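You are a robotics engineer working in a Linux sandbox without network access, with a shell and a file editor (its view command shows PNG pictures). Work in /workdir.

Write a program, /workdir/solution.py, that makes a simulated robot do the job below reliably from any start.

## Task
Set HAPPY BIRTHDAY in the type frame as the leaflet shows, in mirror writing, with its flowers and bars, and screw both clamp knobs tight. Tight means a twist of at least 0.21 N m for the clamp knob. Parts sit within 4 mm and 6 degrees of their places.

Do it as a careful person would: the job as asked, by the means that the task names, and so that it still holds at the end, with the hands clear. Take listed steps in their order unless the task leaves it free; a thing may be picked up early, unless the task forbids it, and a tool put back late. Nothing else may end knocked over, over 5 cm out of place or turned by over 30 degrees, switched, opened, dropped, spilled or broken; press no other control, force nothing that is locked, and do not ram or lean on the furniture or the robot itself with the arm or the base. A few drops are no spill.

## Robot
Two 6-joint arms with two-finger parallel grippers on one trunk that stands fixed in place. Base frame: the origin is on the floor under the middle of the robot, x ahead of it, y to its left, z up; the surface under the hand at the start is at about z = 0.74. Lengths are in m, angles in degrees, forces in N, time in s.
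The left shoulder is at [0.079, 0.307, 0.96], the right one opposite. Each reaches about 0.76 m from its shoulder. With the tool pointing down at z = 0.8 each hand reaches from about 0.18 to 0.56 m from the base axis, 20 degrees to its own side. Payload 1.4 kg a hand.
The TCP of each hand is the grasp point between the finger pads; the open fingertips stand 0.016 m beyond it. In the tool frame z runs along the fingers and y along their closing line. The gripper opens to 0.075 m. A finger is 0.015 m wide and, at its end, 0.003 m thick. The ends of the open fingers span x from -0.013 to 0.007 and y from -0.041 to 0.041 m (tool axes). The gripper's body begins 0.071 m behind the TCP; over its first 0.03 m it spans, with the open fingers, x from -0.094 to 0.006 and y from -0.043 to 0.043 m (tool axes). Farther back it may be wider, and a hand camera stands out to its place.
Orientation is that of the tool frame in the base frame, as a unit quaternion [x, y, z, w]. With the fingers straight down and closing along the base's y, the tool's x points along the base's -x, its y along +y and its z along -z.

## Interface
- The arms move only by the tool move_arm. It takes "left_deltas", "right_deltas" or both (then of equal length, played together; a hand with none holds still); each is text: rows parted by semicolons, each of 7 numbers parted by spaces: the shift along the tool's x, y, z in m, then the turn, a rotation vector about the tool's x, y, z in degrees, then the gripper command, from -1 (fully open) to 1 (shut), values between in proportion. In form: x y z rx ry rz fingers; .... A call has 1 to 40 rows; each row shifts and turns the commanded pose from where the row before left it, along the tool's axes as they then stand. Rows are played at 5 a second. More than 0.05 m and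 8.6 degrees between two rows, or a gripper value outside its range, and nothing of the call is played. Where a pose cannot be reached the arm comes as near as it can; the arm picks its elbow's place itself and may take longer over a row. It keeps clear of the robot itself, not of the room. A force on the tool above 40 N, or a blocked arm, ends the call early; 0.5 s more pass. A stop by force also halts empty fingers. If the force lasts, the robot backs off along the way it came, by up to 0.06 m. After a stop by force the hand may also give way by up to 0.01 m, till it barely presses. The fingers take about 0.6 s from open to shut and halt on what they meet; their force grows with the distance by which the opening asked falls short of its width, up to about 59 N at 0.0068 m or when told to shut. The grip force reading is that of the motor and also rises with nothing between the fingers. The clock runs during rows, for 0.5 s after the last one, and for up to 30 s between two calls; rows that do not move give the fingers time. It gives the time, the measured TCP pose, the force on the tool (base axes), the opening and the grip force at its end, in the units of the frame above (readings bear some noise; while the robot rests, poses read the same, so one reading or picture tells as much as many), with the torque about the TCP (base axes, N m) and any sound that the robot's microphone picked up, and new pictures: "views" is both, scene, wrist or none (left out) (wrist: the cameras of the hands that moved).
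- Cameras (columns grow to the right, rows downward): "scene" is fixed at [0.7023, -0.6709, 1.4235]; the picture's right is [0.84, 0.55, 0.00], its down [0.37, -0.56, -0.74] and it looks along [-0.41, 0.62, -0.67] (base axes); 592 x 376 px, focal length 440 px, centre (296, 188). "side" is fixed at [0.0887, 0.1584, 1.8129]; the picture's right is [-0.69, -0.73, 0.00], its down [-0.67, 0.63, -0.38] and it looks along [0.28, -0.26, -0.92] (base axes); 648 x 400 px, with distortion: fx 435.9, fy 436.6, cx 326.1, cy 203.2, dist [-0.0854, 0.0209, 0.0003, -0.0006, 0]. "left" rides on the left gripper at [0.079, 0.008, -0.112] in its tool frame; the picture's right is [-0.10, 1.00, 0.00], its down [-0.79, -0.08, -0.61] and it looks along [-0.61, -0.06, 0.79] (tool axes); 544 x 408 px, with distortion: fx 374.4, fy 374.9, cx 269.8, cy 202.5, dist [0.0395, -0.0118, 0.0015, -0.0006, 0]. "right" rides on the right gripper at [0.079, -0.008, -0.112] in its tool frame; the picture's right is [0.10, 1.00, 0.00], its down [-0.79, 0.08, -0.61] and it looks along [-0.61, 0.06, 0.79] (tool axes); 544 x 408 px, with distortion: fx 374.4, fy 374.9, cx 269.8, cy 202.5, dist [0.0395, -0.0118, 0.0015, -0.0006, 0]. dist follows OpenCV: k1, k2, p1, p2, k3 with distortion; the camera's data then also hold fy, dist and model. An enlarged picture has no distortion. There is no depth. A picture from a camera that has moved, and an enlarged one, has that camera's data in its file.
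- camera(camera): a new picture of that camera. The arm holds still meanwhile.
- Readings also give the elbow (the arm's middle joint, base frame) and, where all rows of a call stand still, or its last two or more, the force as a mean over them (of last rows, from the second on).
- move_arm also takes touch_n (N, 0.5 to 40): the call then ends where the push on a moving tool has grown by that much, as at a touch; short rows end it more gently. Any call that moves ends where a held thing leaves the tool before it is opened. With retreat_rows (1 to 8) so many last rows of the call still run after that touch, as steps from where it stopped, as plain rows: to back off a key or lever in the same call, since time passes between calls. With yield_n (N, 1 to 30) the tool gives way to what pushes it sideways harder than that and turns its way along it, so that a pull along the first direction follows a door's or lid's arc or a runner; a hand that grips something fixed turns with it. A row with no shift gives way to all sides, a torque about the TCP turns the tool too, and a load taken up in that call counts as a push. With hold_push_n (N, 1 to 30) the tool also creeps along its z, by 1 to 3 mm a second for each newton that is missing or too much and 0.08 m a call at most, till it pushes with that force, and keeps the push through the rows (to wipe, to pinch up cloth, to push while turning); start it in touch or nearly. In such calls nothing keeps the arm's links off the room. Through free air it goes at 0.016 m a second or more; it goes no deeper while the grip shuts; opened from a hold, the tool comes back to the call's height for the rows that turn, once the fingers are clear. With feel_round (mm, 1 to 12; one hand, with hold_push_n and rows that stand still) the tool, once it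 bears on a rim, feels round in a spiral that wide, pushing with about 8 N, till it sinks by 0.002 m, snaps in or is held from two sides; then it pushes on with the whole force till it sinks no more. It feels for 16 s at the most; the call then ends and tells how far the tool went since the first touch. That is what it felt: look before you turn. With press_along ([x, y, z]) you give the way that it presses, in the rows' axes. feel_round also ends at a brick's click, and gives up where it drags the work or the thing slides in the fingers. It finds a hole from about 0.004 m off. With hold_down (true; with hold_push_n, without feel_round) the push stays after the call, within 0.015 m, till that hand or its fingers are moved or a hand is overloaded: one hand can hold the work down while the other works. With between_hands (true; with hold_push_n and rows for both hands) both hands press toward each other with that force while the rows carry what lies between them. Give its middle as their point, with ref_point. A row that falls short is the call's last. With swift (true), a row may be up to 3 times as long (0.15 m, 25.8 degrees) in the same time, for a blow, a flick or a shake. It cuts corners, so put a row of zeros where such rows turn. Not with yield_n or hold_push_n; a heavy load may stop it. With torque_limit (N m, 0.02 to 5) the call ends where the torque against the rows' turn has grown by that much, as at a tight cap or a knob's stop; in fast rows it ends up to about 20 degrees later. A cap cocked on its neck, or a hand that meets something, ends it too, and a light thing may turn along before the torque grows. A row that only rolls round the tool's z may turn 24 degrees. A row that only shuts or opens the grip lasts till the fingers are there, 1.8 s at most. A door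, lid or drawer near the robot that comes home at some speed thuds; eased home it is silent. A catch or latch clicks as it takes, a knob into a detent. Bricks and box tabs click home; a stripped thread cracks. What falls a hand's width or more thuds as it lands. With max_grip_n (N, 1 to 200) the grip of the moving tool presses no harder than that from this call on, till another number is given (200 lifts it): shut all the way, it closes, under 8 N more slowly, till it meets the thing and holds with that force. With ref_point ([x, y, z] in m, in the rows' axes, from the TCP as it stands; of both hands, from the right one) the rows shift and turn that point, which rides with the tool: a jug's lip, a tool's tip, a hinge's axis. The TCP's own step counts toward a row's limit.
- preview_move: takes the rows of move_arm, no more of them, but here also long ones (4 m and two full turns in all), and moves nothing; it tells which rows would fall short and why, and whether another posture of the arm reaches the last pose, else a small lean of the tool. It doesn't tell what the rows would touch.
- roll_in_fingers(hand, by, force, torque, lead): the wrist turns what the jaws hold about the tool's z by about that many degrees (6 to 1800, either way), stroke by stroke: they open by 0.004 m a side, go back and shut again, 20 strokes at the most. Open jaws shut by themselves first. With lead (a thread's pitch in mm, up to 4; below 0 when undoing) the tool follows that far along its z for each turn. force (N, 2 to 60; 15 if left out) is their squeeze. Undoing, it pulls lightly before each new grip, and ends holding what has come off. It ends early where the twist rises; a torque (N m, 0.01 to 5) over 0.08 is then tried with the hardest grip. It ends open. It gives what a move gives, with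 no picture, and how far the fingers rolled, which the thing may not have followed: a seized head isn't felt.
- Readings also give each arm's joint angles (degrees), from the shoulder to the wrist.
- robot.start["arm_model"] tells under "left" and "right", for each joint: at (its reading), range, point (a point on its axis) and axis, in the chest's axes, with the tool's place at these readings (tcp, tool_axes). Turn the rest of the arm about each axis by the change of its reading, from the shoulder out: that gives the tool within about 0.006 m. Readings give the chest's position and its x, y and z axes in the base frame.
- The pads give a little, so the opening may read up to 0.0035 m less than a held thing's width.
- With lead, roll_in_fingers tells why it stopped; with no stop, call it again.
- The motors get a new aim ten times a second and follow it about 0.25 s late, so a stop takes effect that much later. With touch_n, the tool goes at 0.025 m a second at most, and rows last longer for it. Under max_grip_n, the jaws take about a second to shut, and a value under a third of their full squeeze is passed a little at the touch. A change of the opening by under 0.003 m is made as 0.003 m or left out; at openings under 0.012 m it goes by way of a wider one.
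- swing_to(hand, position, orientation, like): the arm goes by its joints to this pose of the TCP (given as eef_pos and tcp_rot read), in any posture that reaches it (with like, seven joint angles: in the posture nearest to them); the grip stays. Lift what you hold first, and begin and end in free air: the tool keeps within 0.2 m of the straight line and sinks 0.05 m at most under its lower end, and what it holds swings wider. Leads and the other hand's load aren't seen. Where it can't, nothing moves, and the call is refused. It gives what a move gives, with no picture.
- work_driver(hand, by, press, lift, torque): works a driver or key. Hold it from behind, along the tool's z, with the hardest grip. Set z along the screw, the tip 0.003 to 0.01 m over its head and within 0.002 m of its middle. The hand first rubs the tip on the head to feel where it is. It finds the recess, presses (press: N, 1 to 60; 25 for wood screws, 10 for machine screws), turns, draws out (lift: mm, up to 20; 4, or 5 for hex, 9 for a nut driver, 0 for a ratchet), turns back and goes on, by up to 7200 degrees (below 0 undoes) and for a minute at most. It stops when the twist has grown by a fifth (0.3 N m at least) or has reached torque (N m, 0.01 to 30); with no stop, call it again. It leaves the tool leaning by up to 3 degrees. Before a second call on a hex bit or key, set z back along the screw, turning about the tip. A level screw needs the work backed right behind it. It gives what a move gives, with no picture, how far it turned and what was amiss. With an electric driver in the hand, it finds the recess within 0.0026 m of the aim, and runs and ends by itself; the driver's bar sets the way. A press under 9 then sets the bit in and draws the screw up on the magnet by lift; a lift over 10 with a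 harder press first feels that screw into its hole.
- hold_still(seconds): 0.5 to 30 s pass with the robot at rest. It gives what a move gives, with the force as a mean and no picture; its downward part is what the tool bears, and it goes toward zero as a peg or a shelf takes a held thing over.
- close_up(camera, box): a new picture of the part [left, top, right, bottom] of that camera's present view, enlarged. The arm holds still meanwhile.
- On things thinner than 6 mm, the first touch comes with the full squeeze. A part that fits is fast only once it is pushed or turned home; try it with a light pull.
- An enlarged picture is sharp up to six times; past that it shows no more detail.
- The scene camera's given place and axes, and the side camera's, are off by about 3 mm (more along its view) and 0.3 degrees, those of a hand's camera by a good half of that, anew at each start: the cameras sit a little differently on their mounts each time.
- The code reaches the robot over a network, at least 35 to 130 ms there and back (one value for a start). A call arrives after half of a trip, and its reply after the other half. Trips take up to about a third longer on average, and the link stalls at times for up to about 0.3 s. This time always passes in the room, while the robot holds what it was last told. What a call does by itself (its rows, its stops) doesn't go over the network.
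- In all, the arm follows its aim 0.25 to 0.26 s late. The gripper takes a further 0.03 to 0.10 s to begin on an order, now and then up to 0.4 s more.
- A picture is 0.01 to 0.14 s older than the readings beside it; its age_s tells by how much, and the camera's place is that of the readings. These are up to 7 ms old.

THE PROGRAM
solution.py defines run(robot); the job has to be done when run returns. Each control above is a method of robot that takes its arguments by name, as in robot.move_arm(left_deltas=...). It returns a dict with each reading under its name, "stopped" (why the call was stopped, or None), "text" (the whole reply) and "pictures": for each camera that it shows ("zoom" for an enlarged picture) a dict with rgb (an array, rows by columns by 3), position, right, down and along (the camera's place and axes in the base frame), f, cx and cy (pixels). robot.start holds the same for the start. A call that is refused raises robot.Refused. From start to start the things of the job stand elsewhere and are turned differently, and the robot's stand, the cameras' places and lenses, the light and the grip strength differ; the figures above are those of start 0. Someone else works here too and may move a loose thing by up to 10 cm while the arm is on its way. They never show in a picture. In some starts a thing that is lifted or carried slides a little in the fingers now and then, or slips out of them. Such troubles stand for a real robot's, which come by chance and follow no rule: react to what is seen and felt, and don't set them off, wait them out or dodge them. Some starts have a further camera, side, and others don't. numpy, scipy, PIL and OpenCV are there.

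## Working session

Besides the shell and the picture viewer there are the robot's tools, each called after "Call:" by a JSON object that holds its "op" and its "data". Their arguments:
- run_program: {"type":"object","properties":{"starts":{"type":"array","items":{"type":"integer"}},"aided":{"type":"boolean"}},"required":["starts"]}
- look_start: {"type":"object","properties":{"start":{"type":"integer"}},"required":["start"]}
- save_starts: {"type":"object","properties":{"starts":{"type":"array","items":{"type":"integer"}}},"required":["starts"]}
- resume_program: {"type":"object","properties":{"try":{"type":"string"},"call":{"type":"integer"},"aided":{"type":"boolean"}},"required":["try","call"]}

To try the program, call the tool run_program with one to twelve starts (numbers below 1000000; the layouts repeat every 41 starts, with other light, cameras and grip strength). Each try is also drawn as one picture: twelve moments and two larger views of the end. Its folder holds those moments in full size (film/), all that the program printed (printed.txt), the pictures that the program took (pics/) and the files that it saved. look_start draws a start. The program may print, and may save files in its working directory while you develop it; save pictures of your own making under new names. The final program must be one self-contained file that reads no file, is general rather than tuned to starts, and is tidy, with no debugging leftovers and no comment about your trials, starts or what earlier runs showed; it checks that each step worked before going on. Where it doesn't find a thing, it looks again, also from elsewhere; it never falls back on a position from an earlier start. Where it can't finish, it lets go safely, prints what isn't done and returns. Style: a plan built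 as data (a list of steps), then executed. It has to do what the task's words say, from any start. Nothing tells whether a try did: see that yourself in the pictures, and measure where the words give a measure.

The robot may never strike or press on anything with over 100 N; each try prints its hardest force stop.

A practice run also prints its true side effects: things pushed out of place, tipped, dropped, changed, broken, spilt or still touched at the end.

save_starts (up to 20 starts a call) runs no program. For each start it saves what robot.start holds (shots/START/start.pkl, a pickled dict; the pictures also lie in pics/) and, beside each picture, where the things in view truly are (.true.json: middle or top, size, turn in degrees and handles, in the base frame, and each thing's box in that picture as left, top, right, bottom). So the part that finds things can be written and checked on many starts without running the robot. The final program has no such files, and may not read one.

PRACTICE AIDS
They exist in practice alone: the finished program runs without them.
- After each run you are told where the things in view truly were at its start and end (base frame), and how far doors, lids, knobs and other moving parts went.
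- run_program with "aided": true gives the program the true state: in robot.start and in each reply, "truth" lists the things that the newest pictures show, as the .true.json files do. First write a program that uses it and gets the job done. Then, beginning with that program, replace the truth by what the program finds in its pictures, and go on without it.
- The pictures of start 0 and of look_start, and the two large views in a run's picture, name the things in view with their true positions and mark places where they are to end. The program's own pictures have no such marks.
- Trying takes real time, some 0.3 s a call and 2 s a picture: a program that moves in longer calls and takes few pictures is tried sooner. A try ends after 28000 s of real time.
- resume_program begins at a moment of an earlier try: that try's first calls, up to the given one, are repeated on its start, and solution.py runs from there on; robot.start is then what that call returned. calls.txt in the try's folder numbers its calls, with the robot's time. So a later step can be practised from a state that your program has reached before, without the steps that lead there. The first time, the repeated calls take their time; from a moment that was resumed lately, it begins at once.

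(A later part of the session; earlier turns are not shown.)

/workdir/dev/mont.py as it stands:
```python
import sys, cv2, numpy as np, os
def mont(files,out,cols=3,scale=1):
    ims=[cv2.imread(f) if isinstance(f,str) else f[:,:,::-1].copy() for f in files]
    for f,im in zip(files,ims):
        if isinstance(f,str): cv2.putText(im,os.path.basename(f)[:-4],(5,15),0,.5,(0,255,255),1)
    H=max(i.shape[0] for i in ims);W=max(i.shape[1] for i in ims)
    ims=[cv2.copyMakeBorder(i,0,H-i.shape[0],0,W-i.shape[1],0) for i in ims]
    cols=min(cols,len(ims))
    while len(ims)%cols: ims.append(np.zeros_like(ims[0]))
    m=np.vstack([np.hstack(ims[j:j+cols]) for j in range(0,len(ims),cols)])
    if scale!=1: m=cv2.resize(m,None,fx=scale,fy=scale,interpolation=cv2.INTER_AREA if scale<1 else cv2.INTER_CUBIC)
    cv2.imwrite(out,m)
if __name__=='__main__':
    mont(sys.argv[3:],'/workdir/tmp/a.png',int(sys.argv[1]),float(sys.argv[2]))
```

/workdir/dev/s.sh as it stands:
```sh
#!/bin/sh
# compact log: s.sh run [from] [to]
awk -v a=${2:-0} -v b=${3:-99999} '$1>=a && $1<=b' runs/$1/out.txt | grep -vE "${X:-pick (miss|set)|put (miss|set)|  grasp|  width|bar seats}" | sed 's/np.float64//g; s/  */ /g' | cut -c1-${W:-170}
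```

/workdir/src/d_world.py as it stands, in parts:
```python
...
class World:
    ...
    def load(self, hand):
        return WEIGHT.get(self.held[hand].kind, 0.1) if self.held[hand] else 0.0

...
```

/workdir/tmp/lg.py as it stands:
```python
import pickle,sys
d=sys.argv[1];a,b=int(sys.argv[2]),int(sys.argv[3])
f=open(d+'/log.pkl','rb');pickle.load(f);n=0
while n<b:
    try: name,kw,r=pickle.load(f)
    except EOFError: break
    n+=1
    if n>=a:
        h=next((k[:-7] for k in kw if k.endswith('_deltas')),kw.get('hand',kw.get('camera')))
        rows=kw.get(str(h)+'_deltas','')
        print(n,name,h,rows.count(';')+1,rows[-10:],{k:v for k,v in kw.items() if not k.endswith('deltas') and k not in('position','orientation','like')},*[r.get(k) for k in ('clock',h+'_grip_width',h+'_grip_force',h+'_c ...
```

```bash
cd /workdir; dev/s.sh 019_start3 0 9999 | awk '{k=$3" "$4} {print}' | head -120 | cut -c1-150; cat dev/again.py
```

```text
 0 0 == find the type frame
 14 32 frame [ 0.465 -0.006 0.74 ] easel [((0.7421548600655629), array([ 0.641, -0.011]), (-0.032724923474893676))]
 14 32 == find the parts
 16 38 scan {'*': 2, 'H': 1, 'P': 1, 'Y': 1, 'I': 1, 'D': 1, 'bar': 2, 'clamp': 1} 2
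 18 42 scan {'*': 1, 'H': 1, 'P': 1, 'Y': 1, 'I': 1, 'D': 1, 'bar': 1, 'clamp': 1} 0
 21 51 scan {'*': 1, 'H': 1, 'P': 1, 'Y': 1, 'I': 1, 'D': 1, 'bar': 1, 'clamp': 1} 0
 23 56 scan {'*': 1, 'H': 1, 'P': 1, 'D': 1, 'bar': 1, 'clamp': 1} 1
 25 64 scan {'*': 1, 'H': 1, 'bar': 1, 'clamp': 1} 0
 28 74 scan {'*': 1, 'H': 1, 'bar': 1, 'clamp': 1} 6
 30 78 scan {'*': 1, 'bar': 1, 'clamp': 1} 6
 32 82 scan {'*': 1, 'bar': 1, 'clamp': 1} 6
 35 91 scan {'*': 1, 'bar': 1, 'clamp': 1} 1
 37 95 scan {'bar': 1, 'clamp': 1} 0
 39 100 scan {'bar': 1} 0
 42 110 scan {'bar': 1} 0
 44 115 scan {'bar': 1} 3
 46 122 scan {} 0
 46 122 == fetch the parts behind the frame
 46 122 == lay spacing bar 1
 46 122 move bar left cost 6.9 direct [0.559 0.214] [24.533 -0. 22.377] [-0.342 0. -0.94 ] 0.036000000000000004
 63 151 put down [-0.1 1.8 0. 0.2 0.2 0.3]
 68 157 lies True [-0.2 0.5 0. 0. -0. -0.1]
 70 161 inspected -0.0006101644989452374 [-0. -0.3 -0.1 0.1 -0. -0.1]
 70 161 == set * of *HAPPY*
 70 161 move * left cost 0.7 direct [0.519 0.366] [-7.134 0. 25.256] [ 0.5 0. -0.866] 0.0479
 72 166 TROUBLE set * of *HAPPY* the * is not where it was
 74 168 move * right cost 2.5 direct [ 0.606 -0.039] [ 9.519 -0. 23.799] [-0.643 0. -0.766] 0.0479
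 94 202 put down [-0.5 3.6 2. 0.1 -0.3 0.1]
 99 208 lies True [ 0.1 2.3 0. 0. -0. 0.2]
 99 208 == set H of *HAPPY*
 99 208 move H right cost 0.0 direct [ 0.471 -0.183] [ 1.794 -0. 26.831] [-0.174 0. -0.985] 0.0479
 118 235 put down [-1.7 4.9 1.7 0.1 -0.2 0.2]
 123 242 lies True [ 0.1 1.9 0. -0. -0. 0.8]
 123 242 == set A of *HAPPY*
 123 242 move A right cost 0.0 direct [ 0.354 -0.13 ] [ 1.794 -0. 26.831] [-0.174 0. -0.985] 0.0479
 138 268 put down [-1.3 5.3 1. 0.6 -0.4 0.3]
 143 274 lies True [-0.1 2.4 0. -0. 0. 1.9]
 143 274 == set P of *HAPPY*
 143 274 move P left cost 1.3 direct [0.296 0.172] [-6.533 0. 26.277] [ 0.342 0. -0.94 ] 0.0479
 158 303 put down [1.7 4.3 0.5 0. 0.2 0.1]
 163 309 lies True [ 0.1 0.6 0.1 -0. 0. 0.1]
 163 309 == set P of *HAPPY*
 163 309 move P right cost 10.2 relay [ 0.663 -0.323] [ 0. 9.519 22.299] [-0. -0.643 -0.766] 0.037
 183 344 put down [-0.6 -0.1 1.9 -0.2 -0.1 -0.1]
 186 347 lies True [-0.4 0.2 -0. 0. -0. 0.4]
 186 347 move P right cost 0.3 direct [ 0.549 -0.325] [ 2.533 -0. 26.277] [-0.342 0. -0.94 ] 0.0479
 204 375 put down [-1.2 5.2 1.4 0.4 -0.2 0.4]
 209 381 lies True [ 0.4 1.1 0. 0. -0. 0.6]
 209 381 == set Y of *HAPPY*
 209 381 move Y left cost 1.0 direct [0.325 0.243] [-1.794 0. 26.831] [ 0.174 0. -0.985] 0.0479
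 225 410 put down [2.2 4.5 0.3 0.4 0.2 0.3]
 230 417 lies True [ 0.3 0.8 0. -0. 0. 0. ]
 230 417 == set * of *HAPPY*
 232 421 scan {'*': 1} 0
 234 424 scan {'*': 1} 0
 236 428 scan {'*': 1} 0
 239 438 scan {'*': 1} 0
 242 447 scan {} 0
 242 447 move * left cost 0.1 direct [0.519 0.365] [-4.533 0. 26.277] [ 0.342 0. -0.94 ] 0.0479
 257 472 put down [1.4 4.7 1.2 0.1 0.3 0.3]
 262 478 lies True [ 0.2 0.4 0. -0. -0. 0.1]
 262 478 == lay spacing bar 2
 262 478 move bar left cost 4.9 direct [0.685 0.246] [29.519 -0. 19.899] [-0.643 0. -0.766] 0.036000000000000004
 269 490 TROUBLE lay spacing bar 2 no free way for the left arm
 278 501 put down [-0.6 0.2 0.6 -0. -0. 0.1]
 281 504 lies True [ 0.4 0.2 -0. 0. -0. -0. ]
 283 511 scan {} 0
 285 514 scan {} 0
 287 518 scan {} 0
 289 521 scan {} 0
 291 524 scan {} 0
 293 528 scan {} 0
 295 531 scan {} 0
 297 535 scan {} 0
 299 540 scan {} 0
 301 543 scan {} 0
 304 553 scan {} 0
 306 559 scan {} 0
 308 562 scan {} 0
 310 567 scan {} 0
 313 578 scan {} 0
 315 582 scan {} 0
 317 587 scan {} 0
 320 598 scan {} 0
 322 602 scan {} 0
 324 606 scan {} 0
 326 609 scan {} 0
 328 613 scan {} 0
 330 617 scan {} 0
 333 626 scan {} 0
 335 630 scan {} 0
 337 634 scan {} 0
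 339 638 scan {} 0
 342 648 scan {} 0
 345 658 scan {} 0
 347 662 scan {} 0
 347 662 TROUBLE lay spacing bar 2 no bar was found
 351 672 scan {} 0
 353 674 scan {} 0
 355 679 scan {} 0
 357 683 scan {} 0
 359 687 scan {} 0
 361 691 scan {} 0
 364 702 scan {} 0
 366 705 scan {} 0
 369 716 scan {} 0
 372 727 scan {} 0
 374 731 scan {} 0
 376 734 scan {} 0
 378 740 scan {} 0
 380 745 scan {} 0
 383 753 scan {} 0
 385 756 scan {} 0
 387 761 scan {} 0
 389 765 scan {} 0
 392 773 scan {} 0
 394 780 scan {} 0
 396 784 scan {} 0
 399 794 scan {} 0
 402 803 scan {} 0
"""replay a logged run with the present solution.py (or the run's own with -o); output goes to tmp/again"""
import sys,os,pickle,shutil,cv2,glob
class End(BaseException): pass
class Fake:
    replaying=True
    class Refused(Exception): pass
    def __init__(s,d,upto=1e9):
        s.files=sorted(glob.glob(d+'/pics/*.png'),key=lambda f:int(os.path.basename(f).split('_')[0]))
        s.f=open(d+'/log.pkl','rb');s.start=s.fat(pickle.load(s.f));s.k=0;s.upto=upto
    def fat(s,r):
        for name,p in r.get('pictures',{}).items():
            f=next(f for f in s.files if f.endswith('_'+name+'.png'));s.files.remove(f)
            if p['rgb'] is None: p['rgb']=cv2.imread(f)[...,::-1].copy()
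        return r
    def __getattr__(s,name):
        def call(**kw):
            if s.k>=s.upto: raise End('upto')
            try: n,k,r=pickle.load(s.f)
            except EOFError: raise End('end of log')
            s.k+=1
            if n!=name or set(k)!=set(kw): raise End('call %d differs: %s %s'%(s.k,n,name))
            if 'refused' in r: raise s.Refused(r['refused'])
            return s.fat(r)
        return call
def again(d,upto=1e9,own=True,patch=None,pics=True):
    d=os.path.abspath(d);src=d+'/solution.py' if own else '/workdir/solution.py'
    shutil.rmtree('/workdir/tmp/again',ignore_errors=True);os.makedirs('/workdir/tmp/again');shutil.copy(src,'/workdir/tmp/sol_again.py')
    sys.path.insert(0,'/workdir/tmp');sys.modules.pop('sol_again',None);import importlib;importlib.invalidate_caches();import sol_again as S
    os.chdir('/workdir/tmp/again');jobs=[]
    init=S.Typesetter.__init__
    def ini(self,robot): init(self,robot);jobs.append(self)
    S.Typesetter.__init__=ini
    if not pics: S.Typesetter.look=S._look
    if patch: patch(S)
    try: S.run(Fake(d,upto))
    except End as e: print('replay:',e)
    os.chdir('/workdir')
    return S,jobs[0]
if __name__=='__main__': again(sys.argv[1],own='-n' not in sys.argv)
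```

```bash
cd /workdir; python3 dev/mont.py 2 0.8 runs/019_start2/o0046.jpg runs/019_start2/o0052.jpg runs/019_start2/o0059.jpg runs/019_start2/o0061.jpg; python3 tmp/lg.py runs/019_start2 50 60
```

```text
50 camera left 1  {'camera': 'left'} None None None None None None
51 move_arm left 8  1.0000000 {} 118.7 0.0168 58.3 [-0.6, 0.3, 1.5] [0.01, 0.08, -0.07] None
52 camera left 1  {'camera': 'left'} None None None None None None
53 move_arm left 3  1.0000000 {} 120.2 0.0168 57.8 [-1.4, 1.0, -0.1] [0.02, -0.05, 0.02] None
54 move_arm left 12  1.0000000 {} 123.2 0.0168 57.6 [3.1, -2.5, 0.1] [0.16, 0.04, 0.12] None
55 move_arm left 1  0.3120000 {} 124.2 0.0259 0.1 [3.3, -1.7, -0.5] [0.03, 0.04, 0.02] None
56 move_arm left 6  0.3120000 {} 126.0 0.0259 0.3 [-5.4, 1.8, 1.3] [0.03, -0.07, 0.0] None
57 move_arm left 3  0.3120000 {} 127.2 0.0259 0.1 [5.3, -2.8, -1.5] [0.05, 0.05, -0.01] None
58 move_arm left 7  0.3120000 {} 129.4 0.0259 0.0 [-1.5, 0.4, -2.2] [-0.04, -0.04, 0.01] None
59 camera left 1  {'camera': 'left'} None None None None None None
60 move_arm left 22  1.0000000 {} 134.8 0.0 44.4 [3.4, -1.9, -1.5] [0.06, 0.02, -0.01] None
```

View /workdir/tmp/a.png

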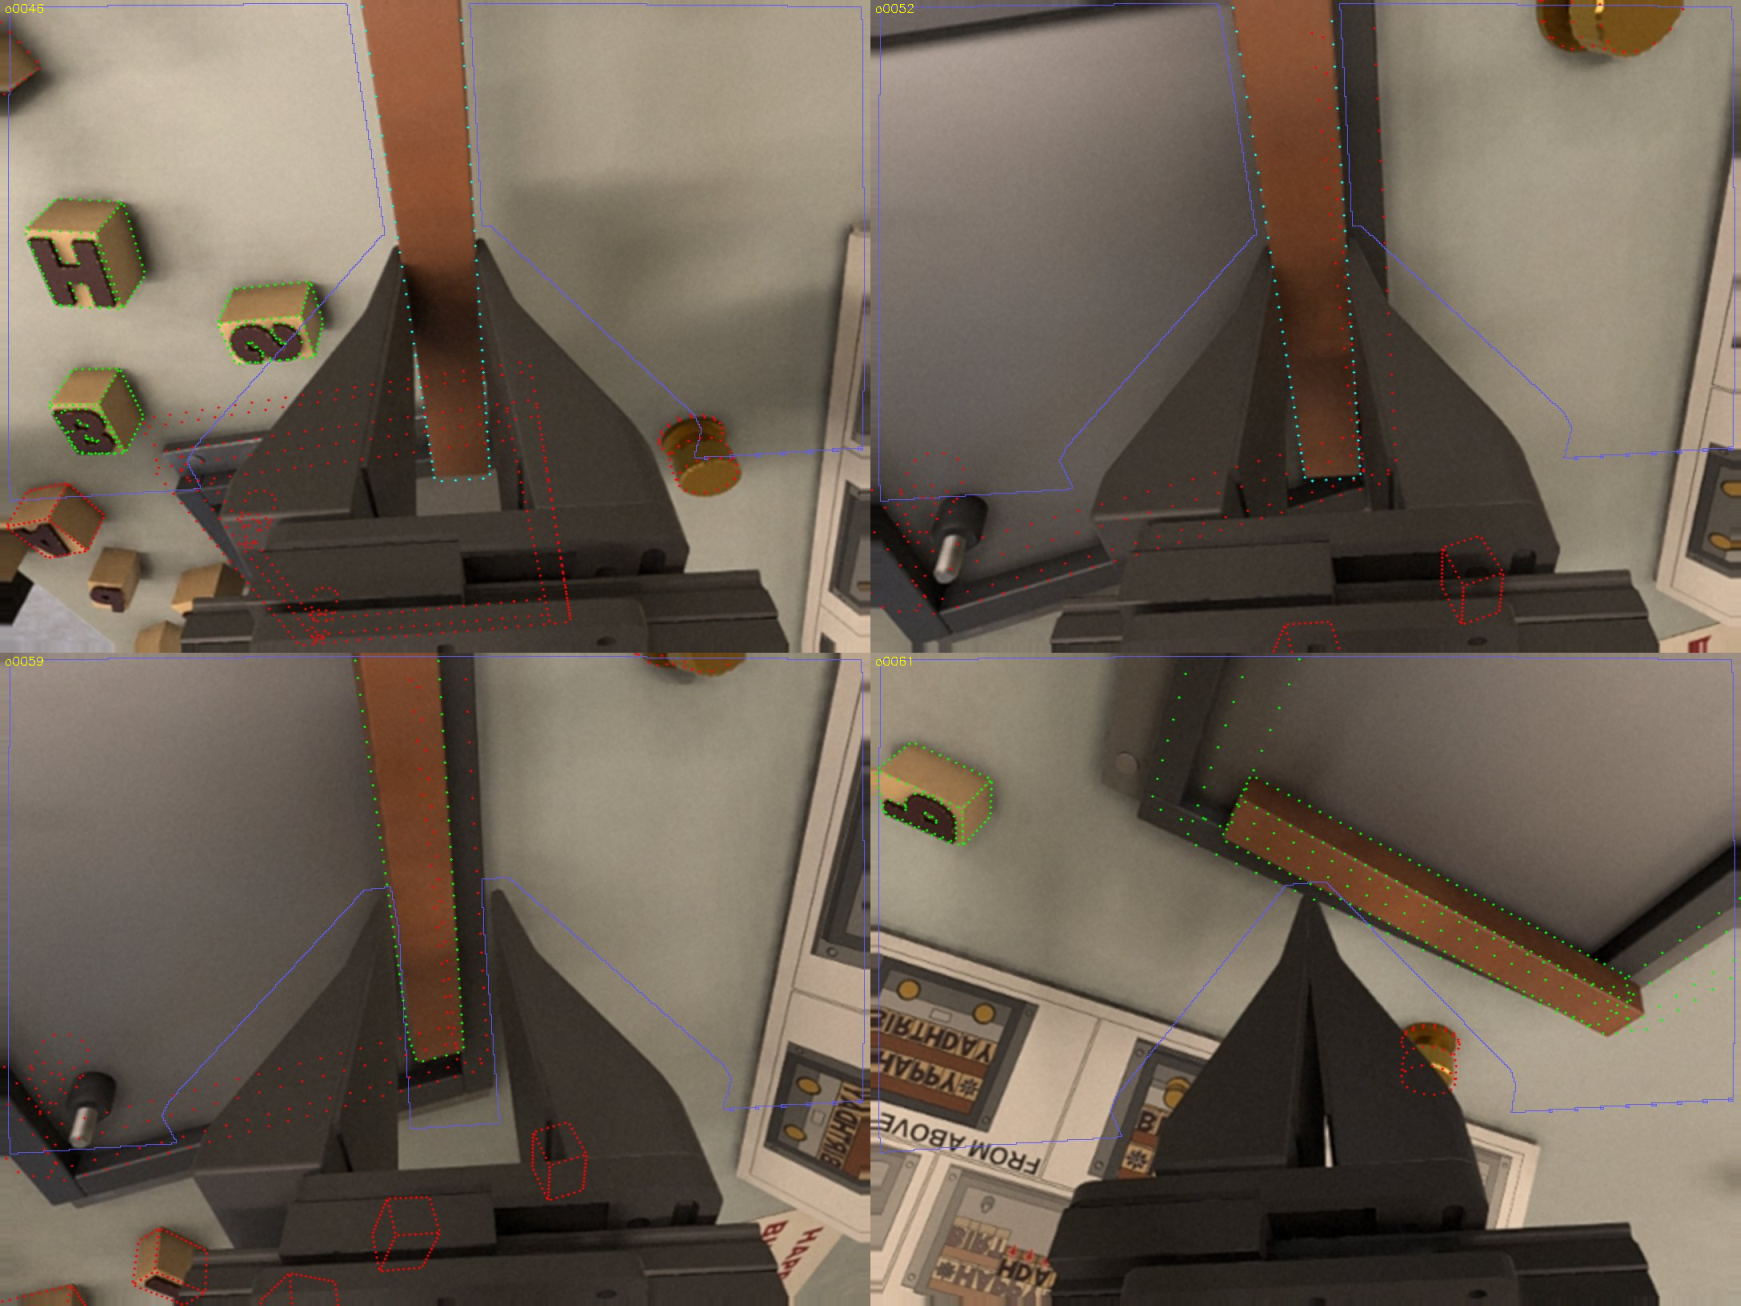

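```bash
cd /workdir; cat tmp/truth.py; python3 - <<'E'
import json,glob
for f in glob.glob('shots/2/pics/*scene*.true.json')+glob.glob('shots/2/*scene*.true.json'):
    d=json.load(open(f))
    for t in (d if isinstance(d,list) else d.get('things',d)): print(str(t)[:200])
E
ls runs/019_start2/o00[01]*; python3 dev/mont.py 2 0.8 runs/019_start2/o0006.jpg runs/019_start2/o0008.jpg runs/019_start2/o0010.jpg runs/019_start2/o0012.jpg
```

```text
import json, glob, numpy as np
def truth(d):
    T={}
    for f in glob.glob(d+'/pics/000_*.true.json'):
        for t in json.load(open(f))['things']:
            T[(t['name'],tuple(t['centre']))]=t
    return list(T.values())
if __name__=='__main__':
    import collections, cv2
    A=collections.defaultdict(list)
    im=np.full((700,1300,3),255,np.uint8)
    def px(x,y): return (int(650-y*1000), int(700-x*1000))
    for i in range(20):
        T=truth(f'shots/{i}')
        print(i,len(T), end='; ')
        for t in T:
            A[t['name']].append(t)
            x,y,_=t['centre']
            cv2.putText(im,t['name'].split()[1][0].upper() if 'letter' in t['name'] else t['name'][0]+t['name'][-1],px(x,y),0,0.45,(0,0,255) if 'letter' in t['name'] else (255,0,0),1)
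    for v in np.arange(0,0.71,0.1): cv2.line(im,px(v,-.65),px(v,.65),(200,200,200)); 
    for v in np.arange(-.6,0.61,0.1): cv2.line(im,px(0,v),px(.7,v),(200,200,200))
    cv2.imwrite('tmp/dist.png',im)
    print()
    for k,v in A.items():
        c=np.array([t['centre'] for t in v])
        print(k,len(v),set(tuple(t['size']) for t in v),c.min(0),c.max(0),set(tuple(t['foot_top_z']) for t in v), set(kk for t in v for kk in t)-{'name','centre','size','yaw','tilt','foot_top_z','box'})
    for k in A:
        if 'block' not in k and 'spacing' not in k:
            for t in A[k][:25]: print(t)
{'name': 'flower type block', 'centre': [0.442, -0.133, 0.752], 'size': [0.027, 0.03, 0.023], 'yaw': 43.0, 'tilt': 0, 'foot_top_z': [0.74, 0.763], 'box': [354, 157, 369, 172]}
{'name': 'letter h type block', 'centre': [0.306, -0.03, 0.752], 'size': [0.022, 0.03, 0.023], 'yaw': 94.0, 'tilt': 0, 'foot_top_z': [0.74, 0.763], 'box': [392, 195, 409, 212]}
{'name': 'letter a type block', 'centre': [0.305, 0.177, 0.752], 'size': [0.024, 0.03, 0.023], 'yaw': -176.0, 'tilt': 0, 'foot_top_z': [0.74, 0.763], 'box': [354, 252, 372, 273]}
{'name': 'letter p type block', 'centre': [0.302, 0.118, 0.752], 'size': [0.019, 0.03, 0.023], 'yaw': -26.0, 'tilt': 0, 'foot_top_z': [0.74, 0.763], 'box': [368, 235, 386, 254]}
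{'name': 'letter p type block', 'centre': [0.589, -0.068, 0.752], 'size': [0.019, 0.03, 0.023], 'yaw': -1.0, 'tilt': 0, 'foot_top_z': [0.74, 0.763], 'box': [291, 153, 304, 168]}
{'name': 'letter y type block', 'centre': [0.348, 0.092, 0.752], 'size': [0.023, 0.03, 0.023], 'yaw': -79.0, 'tilt': 0, 'foot_top_z': [0.74, 0.763], 'box': [352, 221, 369, 238]}
{'name': 'flower type block', 'centre': [0.409, 0.383, 0.752], 'size': [0.027, 0.03, 0.023], 'yaw': -73.0, 'tilt': 0, 'foot_top_z': [0.74, 0.763], 'box': [247, 306, 269, 330]}
{'name': 'letter b type block', 'centre': [0.372, 0.248, 0.752], 'size': [0.02, 0.03, 0.023], 'yaw': 170.0, 'tilt': 0, 'foot_top_z': [0.74, 0.763], 'box': [306, 263, 325, 285]}
{'name': 'letter i type block', 'centre': [0.401, -0.061, 0.752], 'size': [0.012, 0.03, 0.023], 'yaw': 24.0, 'tilt': 0, 'foot_top_z': [0.74, 0.763], 'box': [363, 177, 369, 192]}
{'name': 'letter r type block', 'centre': [0.249, 0.159, 0.752], 'size': [0.022, 0.03, 0.023], 'yaw': 177.0, 'tilt': 0, 'foot_top_z': [0.74, 0.763], 'box': [386, 256, 404, 278]}
{'name': 'letter t type block', 'centre': [0.281, 0.03, 0.752], 'size': [0.018, 0.03, 0.023], 'yaw': 114.0, 'tilt': 0, 'foot_top_z': [0.74, 0.763], 'box': [394, 216, 410, 230]}
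{'name': 'letter h type block', 'centre': [0.412, 0.319, 0.752], 'size': [0.022, 0.03, 0.023], 'yaw': 165.0, 'tilt': 0, 'foot_top_z': [0.74, 0.763], 'box': [266, 280, 287, 303]}
{'name': 'letter d type block', 'centre': [0.52, -0.169, 0.752], 'size': [0.021, 0.03, 0.023], 'yaw': 163.0, 'tilt': 0, 'foot_top_z': [0.74, 0.763], 'box': [332, 143, 346, 156]}
{'name': 'letter a type block', 'centre': [0.608, 0.39, 0.752], 'size': [0.024, 0.03, 0.023], 'yaw': -56.0, 'tilt': 0, 'foot_top_z': [0.74, 0.763], 'box': [156, 267, 176, 286]}
{'name': 'letter y type block', 'centre': [0.506, -0.091, 0.752], 'size': [0.023, 0.03, 0.023], 'yaw': -24.0, 'tilt': 0, 'foot_top_z': [0.74, 0.763], 'box': [323, 158, 339, 173]}
{'name': 'spacing bar', 'centre': [0.516, 0.451, 0.747], 'size': [0.162, 0.018, 0.015], 'yaw': -175.0, 'tilt': 0, 'foot_top_z': [0.74, 0.755], 'box': [140, 299, 227, 346]}
runs/019_start2/o0006.jpg
runs/019_start2/o0008.jpg
runs/019_start2/o0010.jpg
runs/019_start2/o0012.jpg
runs/019_start2/o0014.jpg
runs/019_start2/o0016.jpg
runs/019_start2/o0018.jpg
```

View /workdir/tmp/a.png

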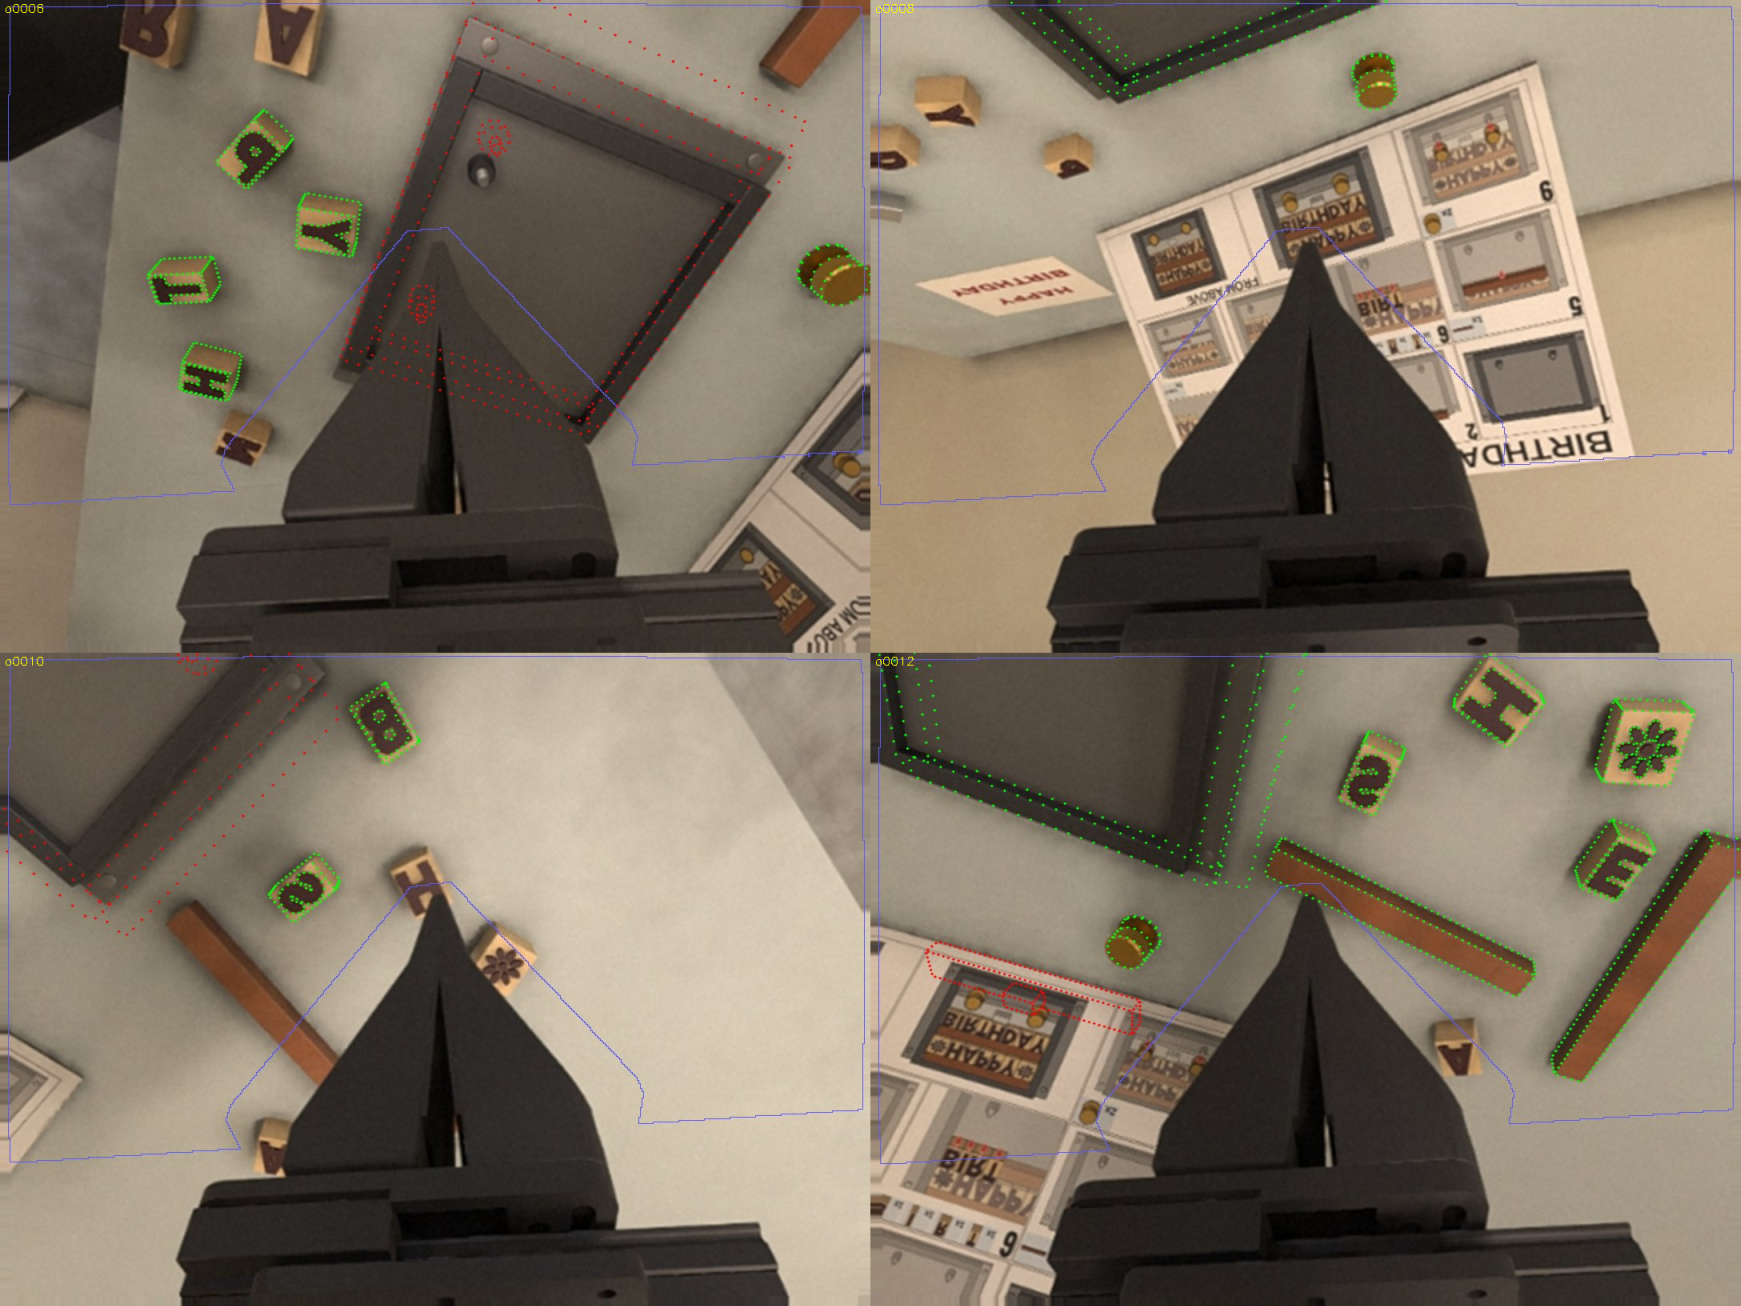

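```bash
cd /workdir; X=zzz dev/s.sh 019_start3 262 272; X=zzz dev/s.sh 019_start5 78 92;  X=zzz dev/s.sh 019_start5 570 630; python3 dev/mont.py 2 0.7 runs/019_start3/o0269.jpg runs/019_start5/o0087.jpg runs/019_start5/o0598.jpg runs/019_start5/o0607.jpg; ls runs/019_start5/o05[89]* runs/019_start5/o06[01]* runs/019_start5/o008*
```

```text
 262 478 lies True [ 0.2 0.4 0. -0. -0. 0.1]
 262 478 == lay spacing bar 2
 262 478 bar seats [(1.4077873564189407), (3.0064), (6.0064), (9.0064), (12.0064), (15.0064)]
 262 478 move bar left cost 4.9 direct [0.685 0.246] [29.519 -0. 19.899] [-0.643 0. -0.766] 0.036000000000000004
 266 486 pick miss True [-0.2 1. -1.2 -0. -0.1 0.2]
 266 486 pick set [-0.2 1. -1.2 -0. -0.1 0.2]
 267 487 width 0.0172 0.018000000000000002 53.5
 269 490 grasp [(array([-1.5, -0.4, -0.4, 0.1, -0.2, 0.1]), 0.84), (array([-1.8, -0.3, -0.6, 0.1, -0.1, 0. ]), 0.95)]
 269 490 TROUBLE lay spacing bar 2 no free way for the left arm
 78 174 put down [1.3 4.6 1.2 0.1 0.2 0.2]
 83 180 lies True [ 0.2 0.2 0. -0. -0. -0. ]
 83 180 == set H of *HAPPY*
 83 180 move H left cost 0.0 direct [0.436 0.298] [-1.794 0. 26.831] [ 0.174 0. -0.985] 0.0479
 87 189 pick miss False [-0.3 -0.7 0. -0.2 -0. -0.1]
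 87 189 pick set [-0.3 -0.7 0. -0.2 -0. -0.1]
 88 190 width 0.0 0.0299 37.9
 89 191 TROUBLE set H of *HAPPY* the fingers did not close on the H
 92 195 move H right cost 1.0 direct [ 0.313 -0.261] [ 1.794 -0. 26.831] [-0.174 0. -0.985] 0.0479
 571 1058 knob grip 0.4487952324645568 0.0247
 573 1061 stroke True 20.9 [164. 156.] [0.47, 0.44] 0.0247
 575 1063 == start knob 2 on its stud
 575 1063 move knob left cost 8.7 direct [0.553 0.082] [-6.178 3.567 28.356] [ 0.433 -0.25 -0.866] 0.043
 580 1078 pick miss True [-1.8 -0.5 -0.2 0.1 0.1 0. ]
 581 1079 pick set [-0.6 -0. -1.2 0.2 -0.3 0.2]
 582 1080 width 0.0244 0.025 55.4
 584 1083 grasp [(array([ 0.5, -0.4, 0.2, 0. , -0. , -0. ]), 0.42), (array([ 0.4, -0.4, 0.1, 0. , 1.3, -0. ]), 0.6)]
 586 1087 grasp [(array([-0.1, -0.1, -0. , 0. , 0. , 0. ]), 0.65), (array([ 0.3, -0.1, -0.4, 0. , 0.7, 0. ]), 0.61)]
 588 1090 grasp [(array([ 0., -0., 0., -0., 0., 0.]), 0.62), (array([ 0.4, -0. , -0.4, -0. , 0.7, 0. ]), 0.64)]
 588 1090 put miss [ 0.3 0.1 -0.5 -0. -0. 0. ]
 588 1090 put set [ 0.3 0.1 -0.5 -0. -0. 0. ]
 590 1092 grasp [(array([0., 0., 0., 0., 0., 0.]), 0.59), (array([ 0.2, 0. , -0.1, 0. , 0.6, -0. ]), 0.64)]
 590 1092 put miss [ 0.7 -0.5 0.3 -0.1 -0.1 0. ]
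 591 1093 put set [-0.1 0.1 -0.1 0.1 0.4 -0.7]
 592 1095 put down [ 0.2 -0.7 4.8 0.1 0.2 -0.4]
 592 1095 knob pressed [ 96. -100.] [-54.995 49.314 27.794]
 594 1104 knob pulled [-57.498 47.787 27.542] [-0.102 0.732 1.029] [-2.6, 0.6, -10.3]
 596 1106 == screw knob 2 tight
 601 1117 knob seen False [-55.2 50. 26. ]
 606 1125 knob grip 14.692388957587841 0.0
 606 1125 TROUBLE screw knob 2 tight the fingers did not close on the knob
 612 1131 knob seen False [-55.2 50. 26. ]
 617 1139 knob grip 14.601129575548573 0.0
 617 1139 TROUBLE screw knob 2 tight the fingers did not close on the knob
 623 1144 knob seen True [-55. 50. 26.3]
 624 1146 knob grip 0.8578140938399974 0.0247
 627 1156 stroke False 26.3 [ 84. -148.] [0.05, 0.11, 0.11] 0.0247
runs/019_start5/o0083.jpg
runs/019_start5/o0085.jpg
runs/019_start5/o0087.jpg
runs/019_start5/o0580.jpg
runs/019_start5/o0584.jpg
runs/019_start5/o0586.jpg
runs/019_start5/o0588.jpg
runs/019_start5/o0590.jpg
runs/019_start5/o0599.jpg
runs/019_start5/o0601.jpg
runs/019_start5/o0610.jpg
runs/019_start5/o0612.jpg[ WARN:0@0.017] global loadsave.cpp:275 findDecoder imread_('runs/019_start5/o0598.jpg'): can't open/read file: check file path/integrity
[ WARN:0@0.018] global loadsave.cpp:275 findDecoder imread_('runs/019_start5/o0607.jpg'): can't open/read file: check file path/integrity
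Traceback (most recent call last):
  File "/workdir/dev/mont.py", line 14, in <module>
    mont(sys.argv[3:],'/workdir/tmp/a.png',int(sys.argv[1]),float(sys.argv[2]))
    ~~~~^^^^^^^^^^^^^^^^^^^^^^^^^^^^^^^^^^^^^^^^^^^^^^^^^^^^^^^^^^^^^^^^^^^^^^^
  File "/workdir/dev/mont.py", line 6, in mont
    H=max(i.shape[0] for i in ims);W=max(i.shape[1] for i in ims)
  File "/workdir/dev/mont.py", line 6, in <genexpr>
    H=max(i.shape[0] for i in ims);W=max(i.shape[1] for i in ims)
          ^^^^^^^
AttributeError: 'NoneType' object has no attribute 'shape'
```

```bash
cd /workdir; python3 dev/mont.py 3 0.55 runs/019_start3/o0269.jpg runs/019_start5/o0085.jpg runs/019_start5/o0087.jpg runs/019_start5/o0599.jpg runs/019_start5/o0601.jpg runs/019_start5/o0612.jpg; python3 tmp/lg.py runs/019_start5 594 607; cat tmp/k4.py
```

```text
594 move_arm left 7  1.0000000 {} 1103.9 0.0244 56.3 [-2.6, 0.6, -10.3] [-0.14, -0.03, 0.05] None
595 move_arm left 3  1.0000000 {} 1105.0 0.0244 55.8 [3.1, 1.6, -0.1] [-0.05, 0.06, -0.02] None
596 move_arm left 1  0.0133333 {} 1106.0 0.0374 0.0 [0.9, 0.3, -0.2] [0.07, 0.03, -0.04] None
597 move_arm left 4  0.0133333 {} 1107.5 0.0374 0.1 [0.2, -0.3, -2.0] [0.05, -0.03, 0.0] None
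598 move_arm left 34  0.0133333 {} 1115.0 0.0372 0.0 [-0.8, -5.4, 0.0] [0.0, -0.01, -0.11] None
599 camera left 1  {'camera': 'left'} None None None None None None
600 move_arm left 7  0.0133333 {} 1117.2 0.0369 0.1 [-6.1, -3.5, 7.0] [0.11, -0.01, -0.07] None
601 camera left 1  {'camera': 'left'} None None None None None None
602 move_arm left 4  0.0133333 {} 1118.8 0.0369 0.0 [-7.2, -4.4, 4.8] [0.06, 0.03, -0.05] None
603 move_arm left 4  0.0133333 {} 1120.2 0.0369 0.0 [-8.6, -4.0, 4.9] [0.0, 0.0, -0.06] None
604 move_arm left 4  0.0133333 {} 1121.6 0.0369 0.0 [-8.7, -1.3, 5.1] [0.0, -0.07, -0.03] None
605 move_arm left 4  0.0133333 {} 1123.0 0.0369 0.0 [-7.0, -3.8, 5.4] [0.01, -0.01, -0.05] None
606 move_arm left 1  1.0000000 {'max_grip_n': 35} 1124.7 0.0 22.2 [-5.4, -2.6, 4.4] [-0.02, 0.0, -0.01] None
607 swing_to left 1  {'hand': 'left'} 1125.5 0.0 21.8 [-1.2, -0.7, 0.9] [0.03, -0.05, 0.01] None
import sys;sys.path.insert(0,'/workdir/dev')
from again import *
import numpy as np
d,a,b=sys.argv[1],int(sys.argv[2]),int(sys.argv[3])
def patch(S):
    send=S.Arm.send
    def s2(self,*a_,**k):
        try: return send(self,*a_,**k)
        finally:
            if a<=self.robot.n<=b:
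                print(self.robot.n,self.hand,'q',(self.q/S.DEG).round(1),'cmd-q',((S.ik(self.hand,self.command)-self.q)/S.DEG).round(1),(S.apply(self.tool,S.TIP)*1e3).round(1),self.reply['text'][:0],[l for l in self.reply['text'].split('\n') if not l.startswith(('left','right','chest','clock'))])
    S.Arm.send=s2
S,job=again(d,upto=b,patch=patch,pics=False)
```

View /workdir/tmp/a.png

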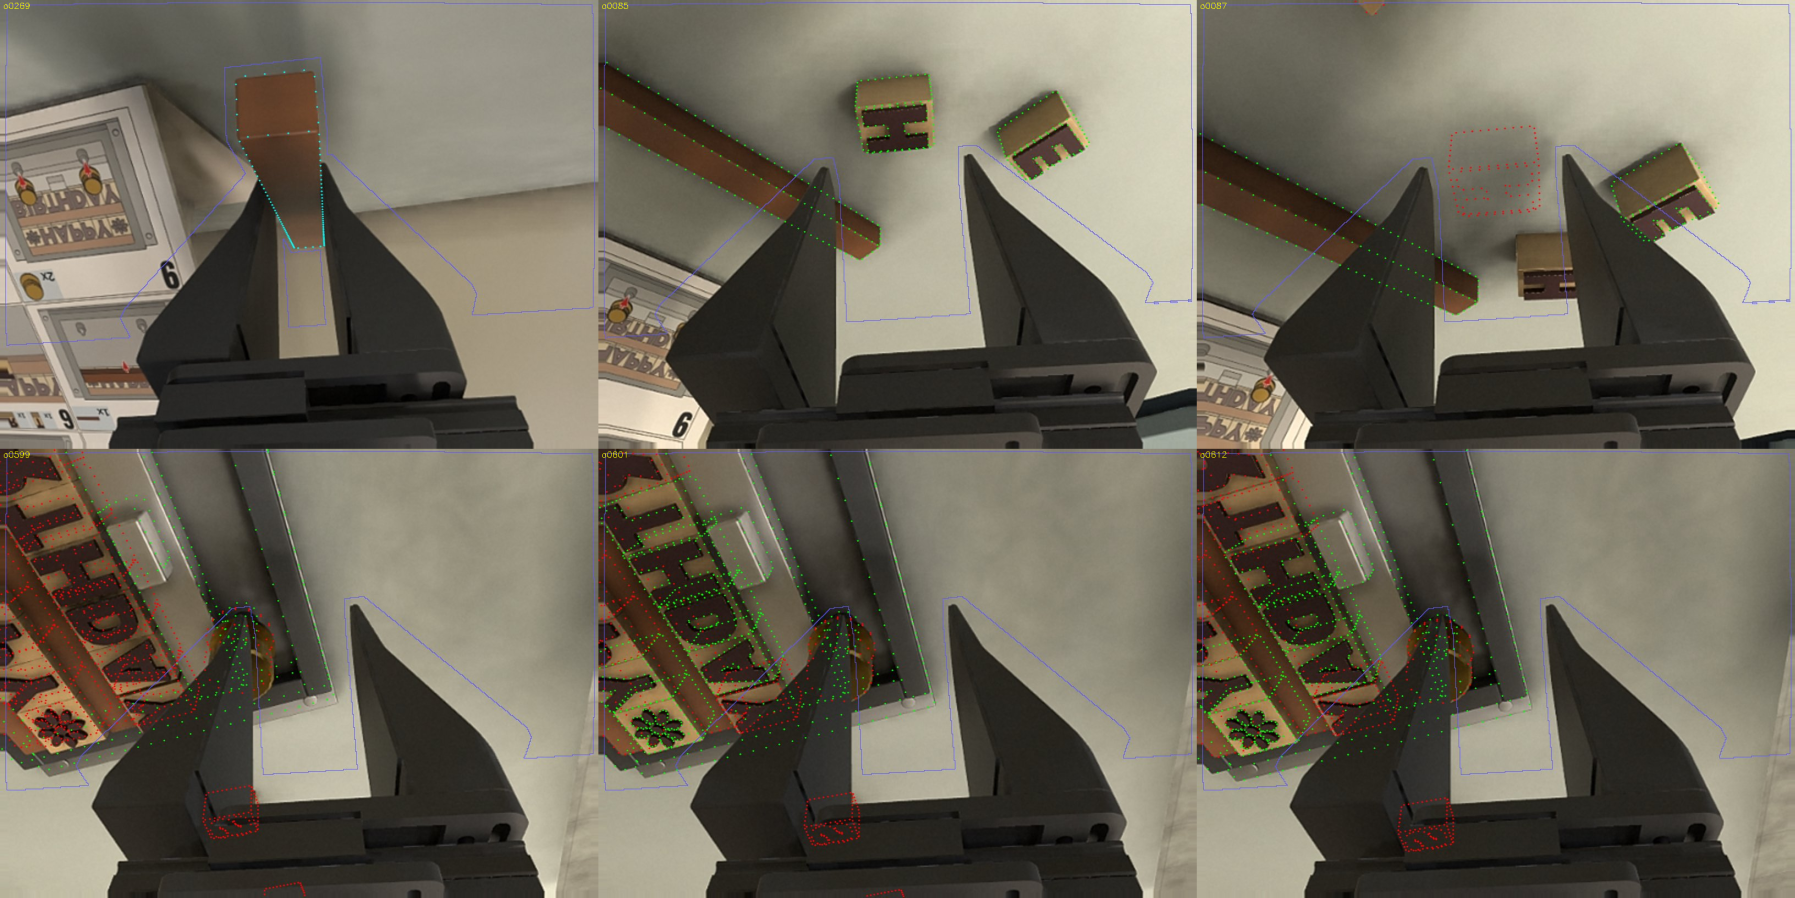

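```bash
cd /workdir; time python3 tmp/k4.py runs/019_start5 594 624 | cut -c1-330
```

```text
594 left q [  24.7   34.3  103.9   48.8   56.3 -109.1] cmd-q [ 0.2 -2.3 -1.7  1.7 -0.2  0. ] [346.8  98.2 781.4]  []
595 left q [  24.9   34.4  104.    48.5   56.3 -109.1] cmd-q [ 0.6 -0.2  0.1 -0.5 -1.1  0.1] [347.6  97.9 781.5]  []
596 left q [  25.3   34.4  104.    48.5   56.1 -109.1] cmd-q [ 0.2 -0.2  0.1 -0.5 -0.9  0.1] [346.6  96.5 781.6]  []
597 left q [  25.2   33.3  103.2   50.4   56.2 -109.1] cmd-q [ 0.2 -1.3 -1.1  0.5  0.1  0. ] [346.7  96.3 790. ]  []
598 left q [ 28.6  25.6 115.8  39.   82.8 107.4] cmd-q [-1.2 -1.3 -0.  -3.3  5.3  2.2] [323.3  86.9 788.5]  []
600 left q [ 28.3  25.9 116.   38.6  82.3 107.5] cmd-q [-1.8  1.9  0.  -4.3  5.7  2.1] [321.2  86.8 786.9]  []
602 left q [ 28.1  25.9 116.   38.6  81.9 107.5] cmd-q [-2.   1.7 -0.7 -3.8  6.   1.8] [321.7  84.9 787.6]  []
603 left q [ 27.8  26.  116.   38.6  81.3 107.5] cmd-q [-1.6  1.6 -0.7 -3.9  6.6  1.8] [322.   85.1 788. ]  []
604 left q [ 27.8  26.  116.   38.6  81.3 107.5] cmd-q [-1.6  1.6 -0.6 -3.9  6.5  1.8] [322.   85.1 788. ]  []
605 left q [ 27.8  26.  116.   38.6  81.2 107.5] cmd-q [-1.6  1.6 -0.6 -3.9  6.6  1.8] [321.9  85.  788. ]  []
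606 left q [ 27.3  26.3 115.8  36.2  82.6 108. ] cmd-q [-1.2  1.3 -0.4 -1.5  5.2  1.3] [335.1  85.3 785.9]  []
608 left q [ 27.5  26.2 115.8  36.3  82.1 108. ] cmd-q [-0.2  0.1  0.  -0.1  0.5 -0. ] [334.6  84.7 785.7]  []
609 left q [ 27.7  25.9 115.7  39.1  81.  107.7] cmd-q [-1.2 -1.6 -1.4 -3.3  7.1  1.9] [324.3  86.6 788.5]  []
611 left q [ 27.7  26.1 115.8  38.8  81.  107.9] cmd-q [-1.4  1.6  0.4 -4.4  7.3  1.7] [321.5  83.1 788.3]  []
613 left q [ 27.8  26.1 115.7  39.   81.  108.2] cmd-q [-1.3  0.1 -0.5 -3.7  7.9  1.6] [321.8  83.  788.1]  []
614 left q [ 27.8  26.  115.7  39.   81.1 108.1] cmd-q [-1.4  0.  -0.6 -3.7  7.6  1.6] [322.   83.2 787.9]  []
615 left q [ 27.8  26.  115.7  39.   81.1 108.2] cmd-q [-1.4  0.  -0.6 -3.7  7.6  1.5] [322.   83.3 788. ]  []
616 left q [ 27.8  26.  115.7  39.   81.1 108.2] cmd-q [-1.4 -0.  -0.6 -3.7  7.7  1.6] [322.1  83.2 788.1]  []
617 left q [ 27.6  26.  115.3  33.1  84.9 109.6] cmd-q [-1.1  0.  -0.3  2.1  3.9  0.2] [353.5  81.2 787.1]  []
619 left q [ 27.7  26.  115.3  32.8  84.6 109.6] cmd-q [-0.1 -0.   0.   0.3  0.3 -0. ] [355.1  80.2 787.7]  []
620 left q [ 26.6  25.8 115.3  36.6  87.6 108.6] cmd-q [-0.2 -1.5  0.5  0.4  0.6 -0.3] [348.8 100.1 785.5]  []
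622 left q [ 27.   27.  115.4  35.6  87.3 108.9] cmd-q [ 0.4  0.9  0.8 -1.1 -0.8  0.7] [350.  100.1 780.1]  []
624 left q [ 27.   27.  115.7  35.3  87.1 108.9] cmd-q [ 0.4  0.9  0.6 -0.8 -0.6  0.7] [348.8 100.3 778.9]  []
624 left q [ 27.   27.  115.7  35.3  87.1 108.9] cmd-q [ 0.4  0.9  0.6 -0.8 -0.6  0.7] [348.8 100.3 778.9]  []
replay: upto
real	0m50.440s
user	1m12.050s
sys	0m1.439s
```

```bash
cd /workdir; grep -n "== lay the clamp" runs/019_start6/out.txt; X=zzz dev/s.sh 019_start6 555 700 | sed -n '/lay the clamp/,$p' | grep -v "knob grip\|knob seen" | cut -c1-150 | head -70; python3 - <<'E'
import pickle,glob
for d in sorted(glob.glob('runs/*/log.pkl')):
    f=open(d,'rb');pickle.load(f);n=0;ev=[];picks=0
    while True:
        try: name,kw,r=pickle.load(f)
        except Exception: break
        n+=1
        if kw.get('max_grip_n')==200: picks+=1
        if 'left the' in (r.get('stopped') or ''): ev.append(n)
    print(d.split('/')[1],n,picks,ev[:4],end=' | ')
E
```

```text
348: 500   892 == lay the clamp bar
005_start0 0 0 [] | 006_start0 0 0 [] | 007_start0 0 0 [] | 007_start1 0 0 [] | 009_start0 143 0 [] | 010_start10 58 0 [] | 010_start17 61 0 [] | 010_start2 58 0 [] | 010_start4 56 0 [] | 011_start0 147 0 [] | 015_start0 175 0 [175] | 016_start1 622 12 [411] | 016_start4 873 23 [585, 832] | 017_start0 250 10 [] | 017_start1 231 9 [] | 018_start2 252 8 [] | 018_start3 127 2 [] | 019_start2 521 19 [] | 019_start3 702 10 [] | 019_start5 695 24 [] | 019_start6 712 29 [691] | 
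```

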